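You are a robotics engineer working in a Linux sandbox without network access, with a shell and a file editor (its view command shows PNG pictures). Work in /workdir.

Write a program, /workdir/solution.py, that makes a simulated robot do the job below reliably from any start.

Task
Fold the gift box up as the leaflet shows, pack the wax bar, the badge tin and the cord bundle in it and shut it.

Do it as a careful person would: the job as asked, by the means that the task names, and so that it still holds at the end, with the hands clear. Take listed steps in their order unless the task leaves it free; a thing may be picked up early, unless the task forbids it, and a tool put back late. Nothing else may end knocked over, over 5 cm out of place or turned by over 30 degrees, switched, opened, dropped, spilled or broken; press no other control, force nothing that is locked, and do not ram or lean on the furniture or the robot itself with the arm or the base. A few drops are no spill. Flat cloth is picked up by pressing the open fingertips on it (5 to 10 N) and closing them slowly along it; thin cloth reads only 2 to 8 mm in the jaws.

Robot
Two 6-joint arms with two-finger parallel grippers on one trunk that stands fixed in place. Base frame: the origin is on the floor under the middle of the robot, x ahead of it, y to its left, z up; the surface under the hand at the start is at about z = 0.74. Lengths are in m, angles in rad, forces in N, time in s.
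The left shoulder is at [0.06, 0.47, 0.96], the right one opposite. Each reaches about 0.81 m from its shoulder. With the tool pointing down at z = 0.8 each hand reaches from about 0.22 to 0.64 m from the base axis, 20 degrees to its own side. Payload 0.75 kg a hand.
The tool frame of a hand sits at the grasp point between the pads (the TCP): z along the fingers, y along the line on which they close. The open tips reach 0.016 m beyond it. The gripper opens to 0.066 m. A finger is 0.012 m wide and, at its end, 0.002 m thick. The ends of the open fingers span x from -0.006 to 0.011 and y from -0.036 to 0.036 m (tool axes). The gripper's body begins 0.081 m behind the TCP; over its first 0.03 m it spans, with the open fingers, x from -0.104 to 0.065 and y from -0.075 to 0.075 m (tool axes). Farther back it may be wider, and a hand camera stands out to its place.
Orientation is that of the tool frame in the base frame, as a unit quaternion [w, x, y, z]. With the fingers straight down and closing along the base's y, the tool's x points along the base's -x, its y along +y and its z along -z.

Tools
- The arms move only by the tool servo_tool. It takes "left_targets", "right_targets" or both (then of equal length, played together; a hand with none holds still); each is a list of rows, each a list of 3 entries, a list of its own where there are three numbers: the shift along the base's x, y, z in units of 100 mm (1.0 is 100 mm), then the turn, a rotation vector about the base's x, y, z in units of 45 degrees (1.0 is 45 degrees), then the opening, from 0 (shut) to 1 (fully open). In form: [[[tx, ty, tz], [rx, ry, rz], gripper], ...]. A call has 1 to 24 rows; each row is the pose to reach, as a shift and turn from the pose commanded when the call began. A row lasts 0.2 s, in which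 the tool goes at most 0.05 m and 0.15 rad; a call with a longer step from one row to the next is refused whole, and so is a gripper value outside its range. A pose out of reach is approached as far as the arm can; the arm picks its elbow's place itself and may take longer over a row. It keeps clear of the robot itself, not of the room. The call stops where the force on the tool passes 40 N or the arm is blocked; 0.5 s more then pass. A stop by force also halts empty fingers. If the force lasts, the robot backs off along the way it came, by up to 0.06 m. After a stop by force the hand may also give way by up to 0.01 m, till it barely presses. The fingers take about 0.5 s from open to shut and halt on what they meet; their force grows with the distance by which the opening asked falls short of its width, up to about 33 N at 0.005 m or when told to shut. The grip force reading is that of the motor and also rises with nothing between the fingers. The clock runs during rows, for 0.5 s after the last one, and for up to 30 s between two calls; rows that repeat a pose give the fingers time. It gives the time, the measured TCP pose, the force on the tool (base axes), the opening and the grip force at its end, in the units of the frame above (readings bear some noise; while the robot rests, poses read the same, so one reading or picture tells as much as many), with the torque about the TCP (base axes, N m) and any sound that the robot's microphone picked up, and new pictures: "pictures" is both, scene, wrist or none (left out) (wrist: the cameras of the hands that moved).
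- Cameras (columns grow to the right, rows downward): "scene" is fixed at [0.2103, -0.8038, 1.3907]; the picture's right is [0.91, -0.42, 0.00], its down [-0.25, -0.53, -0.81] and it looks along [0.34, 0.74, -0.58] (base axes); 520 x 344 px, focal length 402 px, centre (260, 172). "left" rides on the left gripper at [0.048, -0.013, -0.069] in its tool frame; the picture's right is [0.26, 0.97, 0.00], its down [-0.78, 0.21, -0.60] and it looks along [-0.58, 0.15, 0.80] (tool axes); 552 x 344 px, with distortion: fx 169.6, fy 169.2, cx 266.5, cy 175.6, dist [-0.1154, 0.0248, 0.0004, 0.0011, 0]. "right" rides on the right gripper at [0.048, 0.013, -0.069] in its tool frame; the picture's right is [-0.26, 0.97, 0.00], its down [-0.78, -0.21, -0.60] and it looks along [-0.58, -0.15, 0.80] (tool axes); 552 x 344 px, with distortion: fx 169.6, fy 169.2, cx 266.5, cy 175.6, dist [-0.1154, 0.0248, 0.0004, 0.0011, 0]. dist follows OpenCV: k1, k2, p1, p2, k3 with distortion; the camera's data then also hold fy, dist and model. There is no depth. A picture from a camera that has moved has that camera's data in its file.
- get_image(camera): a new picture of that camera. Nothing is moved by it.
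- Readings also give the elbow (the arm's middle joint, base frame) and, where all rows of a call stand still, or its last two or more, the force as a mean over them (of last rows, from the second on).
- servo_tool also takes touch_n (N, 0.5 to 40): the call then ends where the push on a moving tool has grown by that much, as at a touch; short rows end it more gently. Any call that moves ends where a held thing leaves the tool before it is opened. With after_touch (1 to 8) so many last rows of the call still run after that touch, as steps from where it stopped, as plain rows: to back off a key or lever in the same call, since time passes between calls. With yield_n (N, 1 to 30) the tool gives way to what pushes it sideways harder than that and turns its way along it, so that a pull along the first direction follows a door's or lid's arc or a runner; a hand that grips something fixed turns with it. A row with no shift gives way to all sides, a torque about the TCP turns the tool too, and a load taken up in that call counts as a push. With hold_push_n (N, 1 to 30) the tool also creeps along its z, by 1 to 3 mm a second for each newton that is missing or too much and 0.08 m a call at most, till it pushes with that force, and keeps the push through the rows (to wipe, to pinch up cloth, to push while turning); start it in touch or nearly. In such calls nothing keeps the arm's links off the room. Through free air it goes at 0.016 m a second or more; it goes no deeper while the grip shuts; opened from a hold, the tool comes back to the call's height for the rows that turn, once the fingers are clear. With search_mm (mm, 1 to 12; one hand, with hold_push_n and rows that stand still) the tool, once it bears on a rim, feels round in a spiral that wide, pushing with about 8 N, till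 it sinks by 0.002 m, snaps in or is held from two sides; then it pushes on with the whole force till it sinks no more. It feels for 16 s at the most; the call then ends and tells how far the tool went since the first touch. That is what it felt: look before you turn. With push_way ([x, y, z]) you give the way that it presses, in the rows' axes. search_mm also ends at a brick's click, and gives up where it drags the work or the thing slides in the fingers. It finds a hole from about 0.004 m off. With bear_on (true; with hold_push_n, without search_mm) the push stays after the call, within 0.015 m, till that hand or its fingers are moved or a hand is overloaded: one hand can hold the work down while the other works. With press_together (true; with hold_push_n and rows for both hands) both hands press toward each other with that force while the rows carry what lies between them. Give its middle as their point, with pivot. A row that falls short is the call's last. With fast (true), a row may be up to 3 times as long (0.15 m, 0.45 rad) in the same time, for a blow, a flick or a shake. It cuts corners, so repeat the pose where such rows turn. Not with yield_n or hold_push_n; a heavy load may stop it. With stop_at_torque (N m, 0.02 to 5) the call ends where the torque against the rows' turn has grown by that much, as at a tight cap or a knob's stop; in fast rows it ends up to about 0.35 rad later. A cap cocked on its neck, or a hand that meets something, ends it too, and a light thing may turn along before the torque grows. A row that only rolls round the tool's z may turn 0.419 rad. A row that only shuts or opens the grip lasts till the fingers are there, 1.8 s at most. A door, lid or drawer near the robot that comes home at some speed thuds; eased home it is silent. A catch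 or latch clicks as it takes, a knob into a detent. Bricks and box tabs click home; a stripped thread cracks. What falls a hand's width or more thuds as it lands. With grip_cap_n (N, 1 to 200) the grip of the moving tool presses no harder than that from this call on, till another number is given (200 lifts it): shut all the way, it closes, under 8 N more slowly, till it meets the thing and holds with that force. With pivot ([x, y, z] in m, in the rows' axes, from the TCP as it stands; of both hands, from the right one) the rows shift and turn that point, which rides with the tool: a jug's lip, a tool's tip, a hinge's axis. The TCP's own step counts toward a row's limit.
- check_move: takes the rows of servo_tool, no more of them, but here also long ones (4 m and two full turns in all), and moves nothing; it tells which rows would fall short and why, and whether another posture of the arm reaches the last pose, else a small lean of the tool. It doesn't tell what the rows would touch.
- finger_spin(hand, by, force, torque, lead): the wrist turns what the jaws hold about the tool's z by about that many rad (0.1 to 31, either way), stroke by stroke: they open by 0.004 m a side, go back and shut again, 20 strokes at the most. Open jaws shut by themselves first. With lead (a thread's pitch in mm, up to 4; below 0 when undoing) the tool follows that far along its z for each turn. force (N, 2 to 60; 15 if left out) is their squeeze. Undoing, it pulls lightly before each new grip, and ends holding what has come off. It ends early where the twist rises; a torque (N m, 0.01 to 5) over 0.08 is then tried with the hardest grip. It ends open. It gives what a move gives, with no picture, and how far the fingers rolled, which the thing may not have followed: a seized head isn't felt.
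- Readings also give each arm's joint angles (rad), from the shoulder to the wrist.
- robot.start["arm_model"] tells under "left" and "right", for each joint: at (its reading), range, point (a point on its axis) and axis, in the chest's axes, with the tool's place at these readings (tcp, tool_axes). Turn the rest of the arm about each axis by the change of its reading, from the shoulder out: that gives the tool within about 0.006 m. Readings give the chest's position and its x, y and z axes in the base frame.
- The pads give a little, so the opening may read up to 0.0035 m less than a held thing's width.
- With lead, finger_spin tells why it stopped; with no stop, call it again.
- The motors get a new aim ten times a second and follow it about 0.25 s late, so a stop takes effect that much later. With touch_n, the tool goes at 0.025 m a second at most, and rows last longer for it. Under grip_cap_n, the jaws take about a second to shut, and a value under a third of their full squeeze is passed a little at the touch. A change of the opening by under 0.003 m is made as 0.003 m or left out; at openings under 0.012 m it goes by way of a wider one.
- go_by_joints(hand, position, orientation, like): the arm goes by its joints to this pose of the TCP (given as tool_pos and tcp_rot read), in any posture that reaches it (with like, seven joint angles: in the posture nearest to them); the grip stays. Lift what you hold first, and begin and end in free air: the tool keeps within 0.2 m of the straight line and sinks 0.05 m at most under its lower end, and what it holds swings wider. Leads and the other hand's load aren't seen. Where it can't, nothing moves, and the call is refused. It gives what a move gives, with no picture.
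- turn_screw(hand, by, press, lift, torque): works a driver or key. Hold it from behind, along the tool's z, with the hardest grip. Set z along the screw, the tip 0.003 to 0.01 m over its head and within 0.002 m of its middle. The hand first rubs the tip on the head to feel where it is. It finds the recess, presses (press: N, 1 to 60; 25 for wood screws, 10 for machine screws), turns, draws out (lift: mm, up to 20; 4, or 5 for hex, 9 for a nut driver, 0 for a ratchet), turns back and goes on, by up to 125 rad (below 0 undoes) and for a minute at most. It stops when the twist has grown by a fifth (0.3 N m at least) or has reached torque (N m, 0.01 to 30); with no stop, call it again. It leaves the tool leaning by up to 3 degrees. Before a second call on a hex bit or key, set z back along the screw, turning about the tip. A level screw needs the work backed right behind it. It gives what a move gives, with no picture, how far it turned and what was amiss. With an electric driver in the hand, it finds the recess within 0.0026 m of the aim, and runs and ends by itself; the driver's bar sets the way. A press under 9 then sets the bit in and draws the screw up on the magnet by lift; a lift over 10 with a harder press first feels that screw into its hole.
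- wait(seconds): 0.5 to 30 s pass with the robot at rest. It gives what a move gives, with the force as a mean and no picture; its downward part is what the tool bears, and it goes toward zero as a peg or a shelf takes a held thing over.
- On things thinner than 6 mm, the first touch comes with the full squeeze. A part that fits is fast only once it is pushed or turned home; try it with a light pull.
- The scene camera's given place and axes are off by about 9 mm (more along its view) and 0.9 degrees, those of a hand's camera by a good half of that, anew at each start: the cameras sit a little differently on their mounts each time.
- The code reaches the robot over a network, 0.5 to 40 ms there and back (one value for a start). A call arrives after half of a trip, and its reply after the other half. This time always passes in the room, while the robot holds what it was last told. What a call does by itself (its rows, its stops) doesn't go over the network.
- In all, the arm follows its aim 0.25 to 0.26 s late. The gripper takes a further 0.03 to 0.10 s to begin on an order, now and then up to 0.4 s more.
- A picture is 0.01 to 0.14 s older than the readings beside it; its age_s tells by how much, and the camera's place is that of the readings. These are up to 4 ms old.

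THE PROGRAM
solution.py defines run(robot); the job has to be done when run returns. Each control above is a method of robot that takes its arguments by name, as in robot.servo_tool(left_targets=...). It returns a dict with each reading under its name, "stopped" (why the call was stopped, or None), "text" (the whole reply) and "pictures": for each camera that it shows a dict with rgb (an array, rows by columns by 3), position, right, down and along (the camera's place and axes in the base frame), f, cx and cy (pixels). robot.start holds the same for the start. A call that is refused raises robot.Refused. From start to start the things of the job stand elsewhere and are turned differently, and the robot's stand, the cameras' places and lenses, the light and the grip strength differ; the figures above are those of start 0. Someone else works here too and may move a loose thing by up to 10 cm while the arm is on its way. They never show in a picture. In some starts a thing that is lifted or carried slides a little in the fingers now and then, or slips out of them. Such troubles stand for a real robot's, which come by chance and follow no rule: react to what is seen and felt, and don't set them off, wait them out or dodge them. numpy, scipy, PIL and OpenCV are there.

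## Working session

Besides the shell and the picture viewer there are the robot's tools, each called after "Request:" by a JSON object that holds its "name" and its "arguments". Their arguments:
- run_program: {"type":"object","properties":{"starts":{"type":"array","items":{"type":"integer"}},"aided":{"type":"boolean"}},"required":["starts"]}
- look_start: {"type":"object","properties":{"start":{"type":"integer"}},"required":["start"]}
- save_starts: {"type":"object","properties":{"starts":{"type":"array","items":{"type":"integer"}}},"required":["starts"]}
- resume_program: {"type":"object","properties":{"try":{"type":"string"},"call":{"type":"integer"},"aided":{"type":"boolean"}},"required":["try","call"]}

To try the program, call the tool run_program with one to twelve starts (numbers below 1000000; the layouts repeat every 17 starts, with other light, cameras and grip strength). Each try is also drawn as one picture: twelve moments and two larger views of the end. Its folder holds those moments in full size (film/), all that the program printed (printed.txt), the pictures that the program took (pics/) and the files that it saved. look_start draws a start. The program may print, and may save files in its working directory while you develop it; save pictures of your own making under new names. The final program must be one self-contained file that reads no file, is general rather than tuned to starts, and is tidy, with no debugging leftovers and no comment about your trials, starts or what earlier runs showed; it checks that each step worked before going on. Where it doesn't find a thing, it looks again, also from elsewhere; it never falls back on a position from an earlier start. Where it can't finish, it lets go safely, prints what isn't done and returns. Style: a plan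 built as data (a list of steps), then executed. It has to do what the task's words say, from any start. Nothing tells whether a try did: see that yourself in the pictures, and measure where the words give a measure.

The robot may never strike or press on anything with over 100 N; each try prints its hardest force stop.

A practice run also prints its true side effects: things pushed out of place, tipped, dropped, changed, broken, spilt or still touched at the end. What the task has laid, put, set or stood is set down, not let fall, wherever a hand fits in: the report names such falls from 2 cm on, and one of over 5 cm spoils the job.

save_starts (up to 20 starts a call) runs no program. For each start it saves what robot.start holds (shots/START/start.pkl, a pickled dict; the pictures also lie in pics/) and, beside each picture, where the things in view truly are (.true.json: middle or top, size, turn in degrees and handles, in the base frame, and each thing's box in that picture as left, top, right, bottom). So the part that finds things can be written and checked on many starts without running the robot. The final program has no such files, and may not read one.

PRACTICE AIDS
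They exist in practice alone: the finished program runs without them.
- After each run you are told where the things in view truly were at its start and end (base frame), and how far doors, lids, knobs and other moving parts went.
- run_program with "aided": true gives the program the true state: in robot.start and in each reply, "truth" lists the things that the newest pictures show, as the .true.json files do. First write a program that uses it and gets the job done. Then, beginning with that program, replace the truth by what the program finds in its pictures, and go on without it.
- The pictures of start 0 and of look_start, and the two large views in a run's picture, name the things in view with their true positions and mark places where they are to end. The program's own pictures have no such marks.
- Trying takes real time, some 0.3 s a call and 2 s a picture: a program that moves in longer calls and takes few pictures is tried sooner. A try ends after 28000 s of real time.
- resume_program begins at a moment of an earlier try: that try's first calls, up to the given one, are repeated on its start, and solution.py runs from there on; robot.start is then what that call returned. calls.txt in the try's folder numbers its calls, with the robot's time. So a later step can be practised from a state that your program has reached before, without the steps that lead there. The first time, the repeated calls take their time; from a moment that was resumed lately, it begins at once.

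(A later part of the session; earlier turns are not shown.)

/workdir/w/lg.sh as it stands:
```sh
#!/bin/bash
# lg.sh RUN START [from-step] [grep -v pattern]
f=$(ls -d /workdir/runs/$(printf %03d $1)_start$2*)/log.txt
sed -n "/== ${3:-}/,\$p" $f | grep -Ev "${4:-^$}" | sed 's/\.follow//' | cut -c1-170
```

```bash
cd /workdir && ls && wc -l src/* exp/* && w/lg.sh 45 3 swing travel | cut -c1-260 | head -80
```

```text
build.sh
exp
old
pics
runs
shots
solution.py
src
start0
w
    87 src/a_geom.py
   121 src/b_box.py
   125 src/c_cam.py
    65 src/d_kin.py
   210 src/e_track.py
    68 src/e_zitems.py
   189 src/f_arm.py
   402 src/g_job.py
   254 src/h_job.py
   133 src/i_job.py
   116 exp/devkit.py
    16 exp/e1.py
    38 exp/e10.py
    31 exp/e2.py
    21 exp/e3.py
    32 exp/e4.py
    41 exp/e5.py
    32 exp/e6.py
    30 exp/e7.py
    19 exp/e8.py
    13 exp/e9.py
    17 exp/f1.py
    15 exp/f2.py
    28 exp/f3.py
    10 exp/f4.py
    10 exp/f5.py
    23 exp/f6.py
    10 exp/f7.py
    13 exp/f8.py
    14 exp/f9.py
     5 exp/guard.py
    59 exp/lib0.py
   135 exp/lib1.py
     1 exp/poses10.py
  2383 total
== swing at call 742
#746 1529s swing_lid r [-0 266 16] L45 e[-0.3 -0.5 -2.2] F[4 1 2] w13.5/0 | 343,-18,177 
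#747 1532s swing_lid r [-1 238 98] L45 e[-1.2 1.2 1.3] F[1 1 -5] w40.8/0 | 343,-18,177 lid=26.2
#748 1536s swing_lid r [-2 161 104] L45 e[-1.7 2.5 -2.3] F[2 5 2] w57.6/0 | 343,-18,177 back=30.1 lid=52.8
#749 1539s swing_lid r [-15 108 79] L45 e[-14.8 12.7 1.8] F[6 21 13] w57.3/0 | 349,-12,179 be+=97.9 back=35.1 lid=78.8 be-=97.6
#750 1545s wait r [-15 104 81] L45 e[-14.9 8.5 3.7] F[4 15 11] w57.6/0 | 349,-12,180 back=39.1 lid=76.0 be-=97.1
#751 1547s lift_off l [9 -32 71] L25 e[-2.9 -2.3 -0.8] F[-0 -1 -3] w43.5/0 | 342,63,178 be+=84.5 back=22.5 lid=50.2 be-=85.1
#752 1548s swing_lid l [-1 -141 98] L50 e[-0.6 -1.8 -1.0] F[-5 2 -3] w66.0/0 | 342,63,178 
#753 1550s swing_lid r [-2 80 73] L45 e[-2.0 1.4 -1.7] F[3 4 2] w57.6/0 | 342,65,179 back=23.3 lid=57.7
#754 1552s swing_lid r [-2 70 68] L45 e[-1.8 1.7 -1.1] F[2 4 4] w57.6/0 | 342,69,179 back=25.0 lid=59.8
#755 1553s swing_lid r [-2 63 62] L45 e[-1.7 1.2 -1.7] F[3 5 3] w57.6/0 | 342,76,179 lid=59.1
#756 1554s swing_lid r [-0 60 61] L36 e[-0.4 0.3 1.4] F[1 1 -3] w54.6/0 | 342,90,179 back=23.8 lid=52.6
== tuck at call 756
#757 1555s tuck_flap r [-0 59 61] L37 e[-0.5 0.1 1.6] F[0 2 -4] w54.6/0 | 342,90,179 
#758 look s 46/140/2 REJECTED moved[0. 0. 0.] err[  -4.4 -110.4   -2.3] back=90(24) lid=64(53) be+=90(84) w+=99(96) be-=90(85)
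#758 look l 19/84/12 REJECTED moved[0. 0. 0.] err[  -4.4 -110.4   -2.3] back=90(24) lid=64(53) be+=90(84) w+=99(96) be-=90(85)
#759 look s 150/21/23 moved[ 0.6 64.5  2.9] err[ -3.8 -45.9   0.6] back=93(24) lid=68(53) be+=90(84) w+=99(96) be-=90(85)
#759 look l 48/88/30 REJECTED moved[0. 0. 0.] err[ -3.8 -45.9   0.6] back=93(24) lid=68(53) be+=90(84) w+=99(96) be-=90(85)
#759 look s 186/8/29 moved[6.  5.6 5.8] err[ 1.6 -6.8  3.5] back=97(24) lid=80(53) be+=90(84) w+=99(96) be-=90(85)
#759 look l 94/36/65 REJECTED moved[0. 0. 0.] err[ 1.6 -6.8  3.5] back=97(24) lid=80(53) be+=90(84) w+=99(96) be-=90(85)
#759 look s 186/8/28 moved[ 5.9  5.8 -0.1] err[ 1.6 -6.5  3.6] back=97(24) lid=80(53) be+=90(84) w+=99(96) be-=90(85)
#759 look l 94/35/66 REJECTED moved[0. 0. 0.] err[ 1.6 -6.5  3.6] back=97(24) lid=80(53) be+=90(84) w+=99(96) be-=90(85)
#759 look s 126/19/11 moved[  1.6 -17.2   9.5] err[ -2.8 -29.5   1.1] back=94(24) lid=71(53) be+=90(84) w+=99(96) be-=90(85)
#759 look l 99/43/94 REJECTED moved[0. 0. 0.] err[ -2.8 -29.5   1.1] back=94(24) lid=71(53) be+=90(84) w+=99(96) be-=90(85)
#761 look s 122/21/25 moved[ 0.3 66.9  2.9] err[ -4.1 -43.4   0.5] back=96(25) lid=68(53) be+=90(84) w+=99(96) be-=90(85)
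#761 look l 32/48/29 REJECTED moved[0. 0. 0.] err[ -4.1 -43.4   0.5] back=96(25) lid=68(53) be+=90(84) w+=99(96) be-=90(85)
#761 look s 78/60/51 REJECTED moved[0. 0. 0.] err[-18.4 -82.4 -14.3] back=90(25) lid=64(53) be+=90(84) w+=99(96) be-=90(85)
#761 look l 14/73/12 REJECTED moved[0. 0. 0.] err[-18.4 -82.4 -14.3] back=90(25) lid=64(53) be+=90(84) w+=99(96) be-=90(85)
#761 look s 125/21/11 moved[13.6 30.1  8.9] err[ -4.7 -38.2   0.5] back=96(25) lid=69(53) be+=90(84) w+=99(96) be-=90(85)
#761 look l 32/47/24 REJECTED moved[0. 0. 0.] err[ -4.7 -38.2   0.5] back=96(25) lid=69(53) be+=90(84) w+=99(96) be-=90(85)
#761 look s 126/20/9 moved[ 1.1 32.7 -2.4] err[ -3.3 -35.7   1.2] back=97(25) lid=70(53) be+=90(84) w+=99(96) be-=90(85)
#761 look l 36/51/14 REJECTED moved[0. 0. 0.] err[ -3.3 -35.7   1.2] back=97(25) lid=70(53) be+=90(84) w+=99(96) be-=90(85)
#763 look s 162/11/40 moved[ 0.8 69.6  3.8] err[ -3.6 -40.8   1.5] back=100(25) lid=68(53) be+=89(84) w+=83(96) be-=90(85) w-=70(91)
#763 look l 73/39/18 REJECTED moved[0. 0. 0.] err[ -3.6 -40.8   1.5] back=100(25) lid=68(53) be+=89(84) w+=83(96) be-=90(85) w-=70(91)
#763 look s 232/8/25 moved[5.8 5.7 5.8] err[ 1.4 -6.7  3.5] back=95(25) lid=83(53) be+=90(84) w+=80(96) be-=90(85) w-=70(91)
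#763 look l 133/34/29 moved[-2.9  3.1 -1.4] err[-1.5 -3.6  2. ] back=91(25) lid=85(53) flap=66(63) be+=90(84) w+=78(96) be-=90(85) w-=71(91)
#763 look s 234/8/39 moved[ 5.1 54.6 -0.5] err[  0.7 -13.8   3.1] back=95(25) lid=82(53) be+=90(84) w+=80(96) be-=90(85) w-=70(91)
#763 look l 134/34/31 moved[-2.2  9.  -1.2] err[-1.4 -4.8  1.9] back=92(25) lid=85(53) flap=67(63) be+=90(84) w+=78(96) be-=90(85) w-=71(91)
#763 look s 189/14/26 moved[12.9 42.1  8.6] err[ -5.5 -40.3   0.3] back=97(25) lid=68(53) flap=59(63) be+=89(84) w+=84(96) be-=90(85) w-=71(91)
#763 look l 69/40/18 REJECTED moved[0. 0. 0.] err[ -5.5 -40.3   0.3] back=97(25) lid=68(53) flap=59(63) be+=89(84) w+=84(96) be-=90(85) w-=71(91)
#765 1577s tuck_flap r [-3 62 58] L36 e[-2.5 2.5 -1.0] F[4 6 3] w54.6/0 | 338,191,-177 back=22.5 lid=55.2
#766 look s 111/63/43 REJECTED moved[0. 0. 0.] err[   2.6 -105.8   -2.1] back=92(22) lid=64(55) flap=67(63) be+=90(84) w+=78(96) be-=90(85) w-=71(91)
#766 look l 66/138/48 REJECTED moved[0. 0. 0.] err[   2.6 -105.8   -2.1] back=92(22) lid=64(55) flap=67(63) be+=90(84) w+=78(96) be-=90(85) w-=71(91)
#767 look s 119/25/14 moved[-3.2 45.3  2.9] err[ -0.6 -60.4   0.8] back=92(22) lid=63(55) flap=67(63) be+=90(84) w+=78(96) be-=90(85) w-=66(91)
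#767 look l 170/53/131 REJECTED moved[0. 0. 0.] err[ -0.6 -60.4   0.8] back=92(22) lid=63(55) flap=67(63) be+=90(84) w+=78(96) be-=90(85) w-=66(91)
#767 look s 112/12/7 moved[-1.6  6.1  5.5] err[  0.9 -43.7   3.4] back=94(22) lid=67(55) flap=67(63) be+=90(84) w+=77(96) be-=90(85) w-=65(91)
#767 look l 146/52/86 REJECTED moved[0. 0. 0.] err[  0.9 -43.7   3.4] back=94(22) lid=67(55) flap=67(63) be+=90(84) w+=77(96) be-=90(85) w-=65(91)
#767 look s 144/39/26 moved[3.4 6.1 3.5] err[ 5.9 -1.7  7.4] back=99(22) lid=78(55) flap=67(63) be+=90(84) w+=75(96) be-=90(85) w-=66(91)
#767 look l 139/51/77 REJECTED moved[0. 0. 0.] err[ 5.9 -1.7  7.4] back=99(22) lid=78(55) flap=67(63) be+=90(84) w+=75(96) be-=90(85) w-=66(91)
#767 look s 112/12/11 moved[-1.6  6.  11.4] err[  1.  -43.7   3.3] back=94(22) lid=67(55) flap=67(63) be+=90(84) w+=77(96) be-=90(85) w-=65(91)
#767 look l 146/52/86 REJECTED moved[0. 0. 0.] err[  1.  -43.7   3.3] back=94(22) lid=67(55) flap=67(63) be+=90(84) w+=77(96) be-=90(85) w-=65(91)
#769 look s 90/45/12 REJECTED moved[0. 0. 0.] err[   2.6 -106.8   -2.1] back=92(23) lid=64(55) flap=67(63) be+=90(84) w+=78(96) be-=90(85) w-=71(91)
#769 look l 58/101/11 REJECTED moved[0. 0. 0.] err[   2.6 -106.8   -2.1] back=92(23) lid=64(55) flap=67(63) be+=90(84) w+=78(96) be-=90(85) w-=71(91)
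#769 look s 171/4/35 moved[-2.4 32.7  4. ] err[  0.1 -18.1   1.9] back=96(23) lid=81(55) flap=67(63) be+=90(84) w+=78(96) be-=90(85) w-=52(91)
#769 look l 165/53/11 REJECTED moved[0. 0. 0.] err[  0.1 -18.1   1.9] back=96(23) lid=81(55) flap=67(63) be+=90(84) w+=78(96) be-=90(85) w-=52(91)
#769 look s 148/4/27 moved[-0.4 29.   0.1] err[  2.2 -21.8   4.1] back=96(23) lid=78(55) flap=67(63) be+=90(84) w+=76(96) be-=90(85) w-=54(91)
#769 look l 166/50/39 moved[-3.4 13.7 -2.3] err[-1.2 -8.1  1.8] back=93(23) lid=83(55) flap=67(63) be+=90(84) w+=78(96) be-=88(85) w-=53(91)
#769 look s 118/8/14 moved[-2.4 10.  10.5] err[  0.2 -40.8   2.4] back=96(23) lid=69(55) flap=67(63) be+=90(84) w+=79(96) be-=90(85) w-=57(91)
#769 look l 164/77/62 REJECTED moved[0. 0. 0.] err[  0.2 -40.8   2.4] back=96(23) lid=69(55) flap=67(63) be+=90(84) w+=79(96) be-=90(85) w-=57(91)
#771 1590s tuck_flap l [1 -93 59] L50 e[1.3 -0.9 -0.1] F[3 -1 2] w66.0/0 | 338,193,-177 flap=62.4
FAILED Refused('row 1 steps farther than a row can; nothing moved') [('<lambda>', 1782), ('tuck_flap', 1633), ('together', 1557), ('g', 1671), ('call', 68), ('_answer', 5
END call 772 real 85s s+=89 be+=84 fe+=90 back=23 front=90 rim=80 inner=99 w+=96 s-=89 lid=55 be-=85 flap=62 w-=91 fe-=90
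```

```bash
cd /workdir && cat src/a_geom.py src/b_box.py src/f_arm.py
```

```text
import re
from collections import namedtuple

import cv2
import numpy as np
from scipy.linalg import block_diag
from scipy.ndimage import map_coordinates
from scipy.spatial.transform import Rotation

# ---------------------------------------------------------------- geometry
# Lengths are in mm and angles in degrees; poses are 4 x 4 matrices.

TABLE_Z, TABLE_MIDDLE, TABLE_HALF = 740.0, (480, -230), (370, 640)
X, Y, Z = np.eye(3)
NOUGHT = np.zeros(3)


def vec(*values):
    return np.array(values, float)


def unit(v):
    return v / np.maximum(np.linalg.norm(v, axis=-1, keepdims=True), 1e-9)


def rot(axis, angle=None):
    """Rotation by an angle about an axis, or by a rotation vector."""
    v = np.asarray(axis, float)
    if angle is not None:
        v = unit(v) * angle
    return cv2.Rodrigues(np.radians(v))[0]


def rotvec(R):
    return Rotation.from_matrix(R[:3, :3]).as_rotvec(degrees=True)


def pose(R=None, p=None):
    T = np.eye(4)
    if R is not None:
        T[:3, :3] = R
    if p is not None:
        T[:3, 3] = p
    return T


def inv(T):
    return pose(T[:3, :3].T, -T[:3, :3].T @ T[:3, 3])


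def apply(T, points):
    return np.asarray(points, float) @ T[:3, :3].T + T[:3, 3]


def turn_about(point, axis, angle):
    R = rot(axis, angle)
    return pose(R, point - R @ point)


def flat_pose(x, y, yaw, z=TABLE_Z):
    return pose(rot(Z, yaw), (x, y, z))


def yaw_of(T):
    return np.degrees(np.arctan2(T[1, 0], T[0, 0]))


def wrap(angle, period=360.0):
    return (angle + period / 2) % period - period / 2


def blend(A, B, t, point):
    """A pose between two others, with this point of their own frame on a straight line."""
    R = rot(t * rotvec(B[:3, :3] @ A[:3, :3].T)) @ A[:3, :3]
    return pose(R, (1 - t) * apply(A, point) + t * apply(B, point) - R @ point)


def apart(A, B):
    """By how far and by what angle two poses differ."""
    return float(np.linalg.norm((A - B)[:3, 3])), float(np.linalg.norm(rotvec(A @ inv(B))))


def orthonormal(R):
    u, _, vt = np.linalg.svd(R)
    return u @ vt


# ---------------------------------------------------------------- the box
# Box frame: origin on the table under the middle of the floor, y toward the lid.

CARD = 3.0
HALF_W, HALF_D, WALL = 76.5, 81.5, 51.0
EAR_Y, TOP_Y, INNER_Y, LID_Y, FLAP_Y, WING_X = 78.2, 132.6, 139.3, 132.4, 285.0, 72.0


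def band(x0, y0, x1, y1):
    return [(-x0, y0), (x0, y0), (x1, y1), (-x1, y1)]


def make_panels():
    """name: (parent, point on the crease, way from the crease into the panel, outline)."""
    panels = {
        'floor': (None, None, None, band(HALF_W, -HALF_D, HALF_W, HALF_D)),
        'front': ('floor', (0, -HALF_D), (0, -1), band(HALF_W, -HALF_D, HALF_W, -TOP_Y)),
        'rim': ('front', (0, -TOP_Y), (0, -1), band(73.5, -TOP_Y, 73.5, -INNER_Y)),
        'inner': ('rim', (0, -INNER_Y), (0, -1), band(73.0, -INNER_Y, 70.5, -187.5)),
        'back': ('floor', (0, HALF_D), (0, 1), band(HALF_W, HALF_D, HALF_W, LID_Y)),
        'lid': ('back', (0, LID_Y), (0, 1), band(WING_X, LID_Y, WING_X, FLAP_Y)),
        'flap': ('lid', (0, FLAP_Y), (0, 1), band(67.0, FLAP_Y, 55.5, 328.0)),
    }
    wing = [(WING_X, 138), (82, 141), (92, 148), (104, 163), (115, 186), (115, 262), (WING_X, 279)]
    for s, tag in ((1, '+'), (-1, '-')):
        def mirror(outline, sy=1):
            return [(s * x, sy * y) for x, y in outline]
        side = [(HALF_W, -EAR_Y), (127.5, -EAR_Y), (127.5, EAR_Y), (HALF_W, EAR_Y)]
        panels['side' + tag] = ('floor', (s * HALF_W, 0), (s, 0), mirror(side))
        for sy, name, end in ((-1, 'front ear', 138.0), (1, 'back ear', 136.0)):
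            ear = [(79.5, EAR_Y), (125.5, EAR_Y), (125.5, end - 20), (116.5, end), (79.5, end)]
            panels[name + tag] = ('side' + tag, (s * 102.5, sy * EAR_Y), (0, sy), mirror(ear, sy))
        panels['wing' + tag] = ('lid', (s * WING_X, 209), (s, 0), mirror(wing))
        tab = [(25, -187.5), (58, -187.5), (56, -190.5), (27, -190.5)]
        panels['tab' + tag] = ('inner', (s * 41.5, -187.5), (0, -1), mirror(tab))
    return panels


class Panel:
    """A convex piece of the flat blank and the crease that it hangs on."""

    def __init__(self, parent, point, way, outline):
        self.parent = parent
        corners = np.array(outline, float)
        ahead = np.roll(corners, -1, 0)
        if np.sum(corners[:, 0] * ahead[:, 1] - corners[:, 1] * ahead[:, 0]) < 0:
            corners = corners[::-1]
        self.corners = corners
        self.edges = np.roll(corners, -1, 0) - corners
        self.normals = unit(self.edges[:, ::-1] * (1, -1))
        self.offsets = np.sum(self.normals * corners, 1)
        if parent:
            self.point = vec(*point, CARD / 2)
            self.way = vec(*way, 0)
            self.axis = np.cross(self.way, Z)

    def outside(self, xy):
        """How far flat points lie outside the outline (negative inside)."""
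        return np.max(xy @ self.normals.T - self.offsets, -1)


PANELS = {name: Panel(*data) for name, data in make_panels().items()}


def panel_poses(angles):
    """For each panel, the move from its place in the flat blank to its folded place."""
    poses = {}
    for name, panel in PANELS.items():
        if panel.parent is None:
            poses[name] = np.eye(4)
        elif angles.get(name):
            poses[name] = poses[panel.parent] @ turn_about(panel.point, panel.axis, angles[name])
        else:
            poses[name] = poses[panel.parent]
    return poses


def hangs_on(name, crease):
    return name is not None and (name == crease or hangs_on(PANELS[name].parent, crease))


def edge_points(step=5.0):
    """Points along the cuts and creases of the flat blank: panel index, place, outward normal, is a crease."""
    rows = []
    for i, (name, panel) in enumerate(PANELS.items()):
        children = [p for p in PANELS.values() if p.parent == name]
        for corner, edge, normal in zip(panel.corners, panel.edges, panel.normals):
            count = int(np.linalg.norm(edge) / step)
            for t in (np.arange(count) + 0.5) / max(count, 1):
                point = corner + t * edge
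                beyond = point + 0.5 * normal
                if panel.parent is None or PANELS[panel.parent].outside(beyond) > 0:
                    creased = any(child.outside(beyond) <= 0 for child in children)
                    rows.append((i, (*point, CARD / 2), (*normal, 0), creased))
    return [np.array(column) for column in zip(*rows)]


CREASES = [name for name in PANELS if name != 'floor' and not name.startswith('tab')]
EDGE_PANEL, EDGE_POINT, EDGE_NORMAL, EDGE_CREASED = edge_points()
EDGE_MOVES = np.array([[hangs_on(name, crease) for crease in CREASES] for name in PANELS])[EDGE_PANEL]


def card_points(angles, inset=0.0):
    """The edge points of the folded box, so far in from the edges."""
    poses = np.array(list(panel_poses(angles).values()))[EDGE_PANEL]
    return np.einsum('nij,nj->ni', poses[:, :3, :3], EDGE_POINT - inset * EDGE_NORMAL) + poses[:, :3, 3]


def first_hit(poses, eye, points):
    """Share of the way from the eye to each point at which the ray first meets card."""
    nearest = np.full(len(points), np.inf)
    for name, panel in PANELS.items():
        back = inv(poses[name])
        start = apply(back, eye)
        ray = apply(back, points) - start
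        t = (CARD / 2 - start[2]) / np.where(abs(ray[:, 2]) < 1e-6, 1e-6, ray[:, 2])
        hit = (t > 0) & (panel.outside(start[:2] + t[:, None] * ray[:, :2]) < 0)
        nearest = np.where(hit, np.minimum(nearest, t), nearest)
    return nearest


# ---------------------------------------------------------------- moving an arm

OPEN = 65.9
NO_PUSH = np.zeros(3)
Stop = namedtuple('Stop', 'pose opening push', defaults=(None, None, None))  # None: stays as it is


class Trouble(Exception):
    """A step did not go as it should."""


def grip_pose(point, toward, lean=0.0, roll=0.0, ahead=0.0):
    """The tool with its fingertips at a point and its body leaning `toward` a level direction.

    With roll 0 or 180 the jaws close along that direction, and the point lies so far `ahead` of their middle.
    """
    toward = unit(vec(toward[0], toward[1], 0))
    tilt = rot(np.cross(Z, toward), lean)
    R = tilt @ rot(Z, roll) @ np.array([np.cross(Z, toward), toward, -Z]).T
    return pose(R, vec(*point) - ahead * tilt @ toward - R @ TIP)


def tip_of(tool):
    return apply(tool, TIP)


def raised(tool, height):
    return pose(p=height * Z) @ tool


def ease(side, poses):
    """How far (degrees) a run of tool poses stays from the joints' limits and from a stretched elbow or wrist."""
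    qs = [joints_for(side, tool) for tool in poses]
    if any(q is None for q in qs) or np.abs(np.diff(qs, axis=0)).max(initial=0) > 180:
        return -90.0
    return min(min(joint_margin(q), q[2] - 38, q[4] - 8) for q in qs)


class Arm:
    """Moves one hand to true poses: allows for the joints' reading errors, sag and friction."""

    def __init__(self, robot, side):
        self.robot, self.side = robot, side
        self.estimate = None
        self.read(robot.start)
        self.aim_joints, self.aim_opening = self.joints, self.opening
        self.push, self.trim, self.heading = NO_PUSH, np.zeros(6), np.zeros(6)
        self.friction = 0.75 * FRICTION
        self.sent, self.laden = None, False

    def read(self, reply):
        q = np.degrees(np.delete(reply[self.side + '_joint angles'], 2))
        finer = joints_for(self.side, pose(tool_at(self.side, q)[:3, :3], 1000 * vec(*reply[self.side + '_tool_pos'])), q)
        self.joints = q if finer is None or np.abs(finer - q).max() > 0.5 else finer
        self.opening = 1000 * reply[self.side + '_gripper_width']
        self.grip = reply[self.side + '_grip_force']
        self.force, self.moment = vec(*reply[self.side + '_ft_force']), vec(*reply[self.side + '_moment'])

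    @property
    def offsets(self):
        return self.estimate.offsets(self.side)

    @property
    def tool(self):
        return tool_at(self.side, self.joints + self.offsets)

    @property
    def aim(self):
        return tool_at(self.side, self.aim_joints + self.offsets)

    def synchronise(self):
        """Give the arm a command that is known exactly, where it stands."""
        self.sent = tool_at(self.side, self.aim_joints - give(self.side, self.aim_joints, NO_PUSH))
        x, y, z, w = Rotation.from_matrix(self.sent[:3, :3]).as_quat()
        self.read(self.robot.go_by_joints(hand=self.side, position=list(self.sent[:3, 3] / 1000), orientation=[w, x, y, z]))
        self.exact = True

    def targets(self, rows):
        """The servo's rows for rows of (joints, opening, push), which become the arm's aim."""
        targets, start = [], self.sent
        for q, opening, push in rows:
            self.heading = np.clip(self.heading + (q - self.aim_joints) / 0.15, -1, 1)
            self.aim_joints, self.aim_opening, self.push = q, opening, push
            self.sent = tool_at(self.side, q + self.trim - give(self.side, q, push) + self.friction * self.heading)
            shift, turn = (self.sent - start)[:3, 3], rotvec(self.sent @ inv(start))
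            targets.append([list(shift / 100), list(turn / 45), float(np.clip(opening / OPEN, 0, 1))])
        return {self.side + '_targets': targets}

    def halted(self, reply):
        """Take in a reply; where the call did not run to its end, the aim becomes what the arm got to."""
        self.read(reply)
        if not reply['stopped'] and not re.search('out of reach|fell short|falls short', reply['text']):
            return False
        self.aim_joints, self.aim_opening, self.push = self.joints, self.opening, NO_PUSH
        self.heading, self.exact = np.zeros(6), False
        self.sent = tool_at(self.side, self.joints)
        return True

    def send(self, rows, pictures='none', **options):
        """Play rows, call after call. Card that leaves the fingers is no reason to stop, a carried item is."""
        for _ in range(len(rows) // 24 + 6):
            reply = self.robot.servo_tool(**self.targets(rows[:24]), pictures=pictures, **options)
            if self.halted(reply):
                row = re.search(r'stopped in row (\d+)', reply['text'])
                if self.laden or not row or 'held thing left' not in reply['text']:
                    break
                rows = rows[int(row.group(1)):]
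                rows[:1] = self.rows([Stop(tool_at(self.side, q + self.offsets), *rest) for q, *rest in rows[:1]], 10, 3)
            else:
                rows = rows[24:]
            if not rows:
                return reply
        raise Trouble(f"the {self.side} arm halted: {reply['stopped'] or 'out of reach'}")

    def rows(self, stops, speed, turn):
        rows, q = [], self.aim_joints + self.offsets
        last = Stop(self.aim, self.aim_opening, self.push)
        for stop in stops:
            stop = Stop(*(old if new is None else new for old, new in zip(last, stop)))
            count = int(max(np.linalg.norm(tip_of(stop.pose) - tip_of(last.pose)) / speed,
                            np.linalg.norm(rotvec(stop.pose @ inv(last.pose))) / turn,
                            np.linalg.norm(stop.push - last.push) / 10)) + 1
            for t in np.arange(1, count + 1) / count:
                q = joints_for(self.side, blend(last.pose, stop.pose, t, TIP), q)
                if joint_margin(q) < -2:
                    raise Trouble(f'a pose is out of the {self.side} arm\'s reach')
                rows.append((q - self.offsets, (1 - t) * last.opening + t * stop.opening, (1 - t) * last.push + t * stop.push))
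            last = stop
        return rows

    def follow(self, *stops, speed=25.0, turn=5.5, **options):
        """Go through the stops; speed (mm) and turn (degrees) are for each fifth of a second."""
        return self.send(self.rows(stops, speed, turn), **options)

    def travel(self, target, opening=None, height=90.0):
        """Go to a pose with the fingertips at least so high over the table on the way."""
        def up(tool):
            return raised(tool, max(TABLE_Z + height - tip_of(tool)[2], 0))

        start, end = up(self.aim), up(target)
        if tip_of(start)[2] > tip_of(self.aim)[2] + 1:
            self.follow(Stop(start, push=NO_PUSH))
        if not self.exact:
            self.synchronise()
        q0, q1 = self.aim_joints + self.offsets, joints_for(self.side, end)
        if joint_margin(q1) < -2:
            raise Trouble(f'a pose is out of the {self.side} arm\'s reach')
        stops, count = [], int(np.abs(q1 - q0).max() / 12) + 1
        for t in np.arange(1, count + 1) / count:
            tool = tool_at(self.side, q0 + t * (q1 - q0))
            level = raised(tool, (1 - t) * tip_of(start)[2] + t * tip_of(end)[2] - tip_of(tool)[2])
            stops.append(Stop(level if joint_margin(joints_for(self.side, level, q0 + t * (q1 - q0))) > 0 else tool, opening))
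        self.follow(*stops, Stop(target), speed=32, turn=6.2)
        self.learn()

    def learn(self):
        """In free air: put what the joints lag behind down to friction and to sag."""
        lag = np.clip(self.aim_joints - self.joints, -0.6, 0.6)
        self.friction = np.clip(self.friction + 0.3 * lag * self.heading, 0.2 * FRICTION, 1.5 * FRICTION)
        self.trim = 0.7 * self.trim + 0.3 * lag

    def approach(self, above, target, within=1.2):
        """Come down to a pose in free air; what the joints miss it by is allowed for in another run-up."""
        for _ in range(4):
            self.follow(Stop(above, push=NO_PUSH), Stop(target), speed=10)
            if np.linalg.norm(tip_of(self.tool) - tip_of(target)) < within:
                return
            self.trim = np.clip(self.trim + 0.8 * (self.aim_joints - self.joints), -1.2, 1.2)

    def bear(self, force):
        """Bring the downward push of the resting fingertips to so many newtons."""
        for _ in range(4):
            missing = force - self.force[2]
            if abs(missing) < 3:
                return
            self.follow(Stop(push=self.push - 0.8 * np.clip(missing, -10, 10) * Z))
        if self.force[2] < 0.5 * force:
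            raise Trouble(f'the {self.side} hand found nothing to press on')

    def press(self, target, force):
        self.follow(Stop(target), Stop(push=-force * Z), speed=4)
        self.bear(force)

    def wait(self, seconds):
        self.read(self.robot.wait(seconds=seconds))

    def pictures(self, which='wrist'):
        reply = self.follow(Stop(), pictures=which)
        return [Picture(name, data, self.joints) for name, data in reply['pictures'].items()]
```

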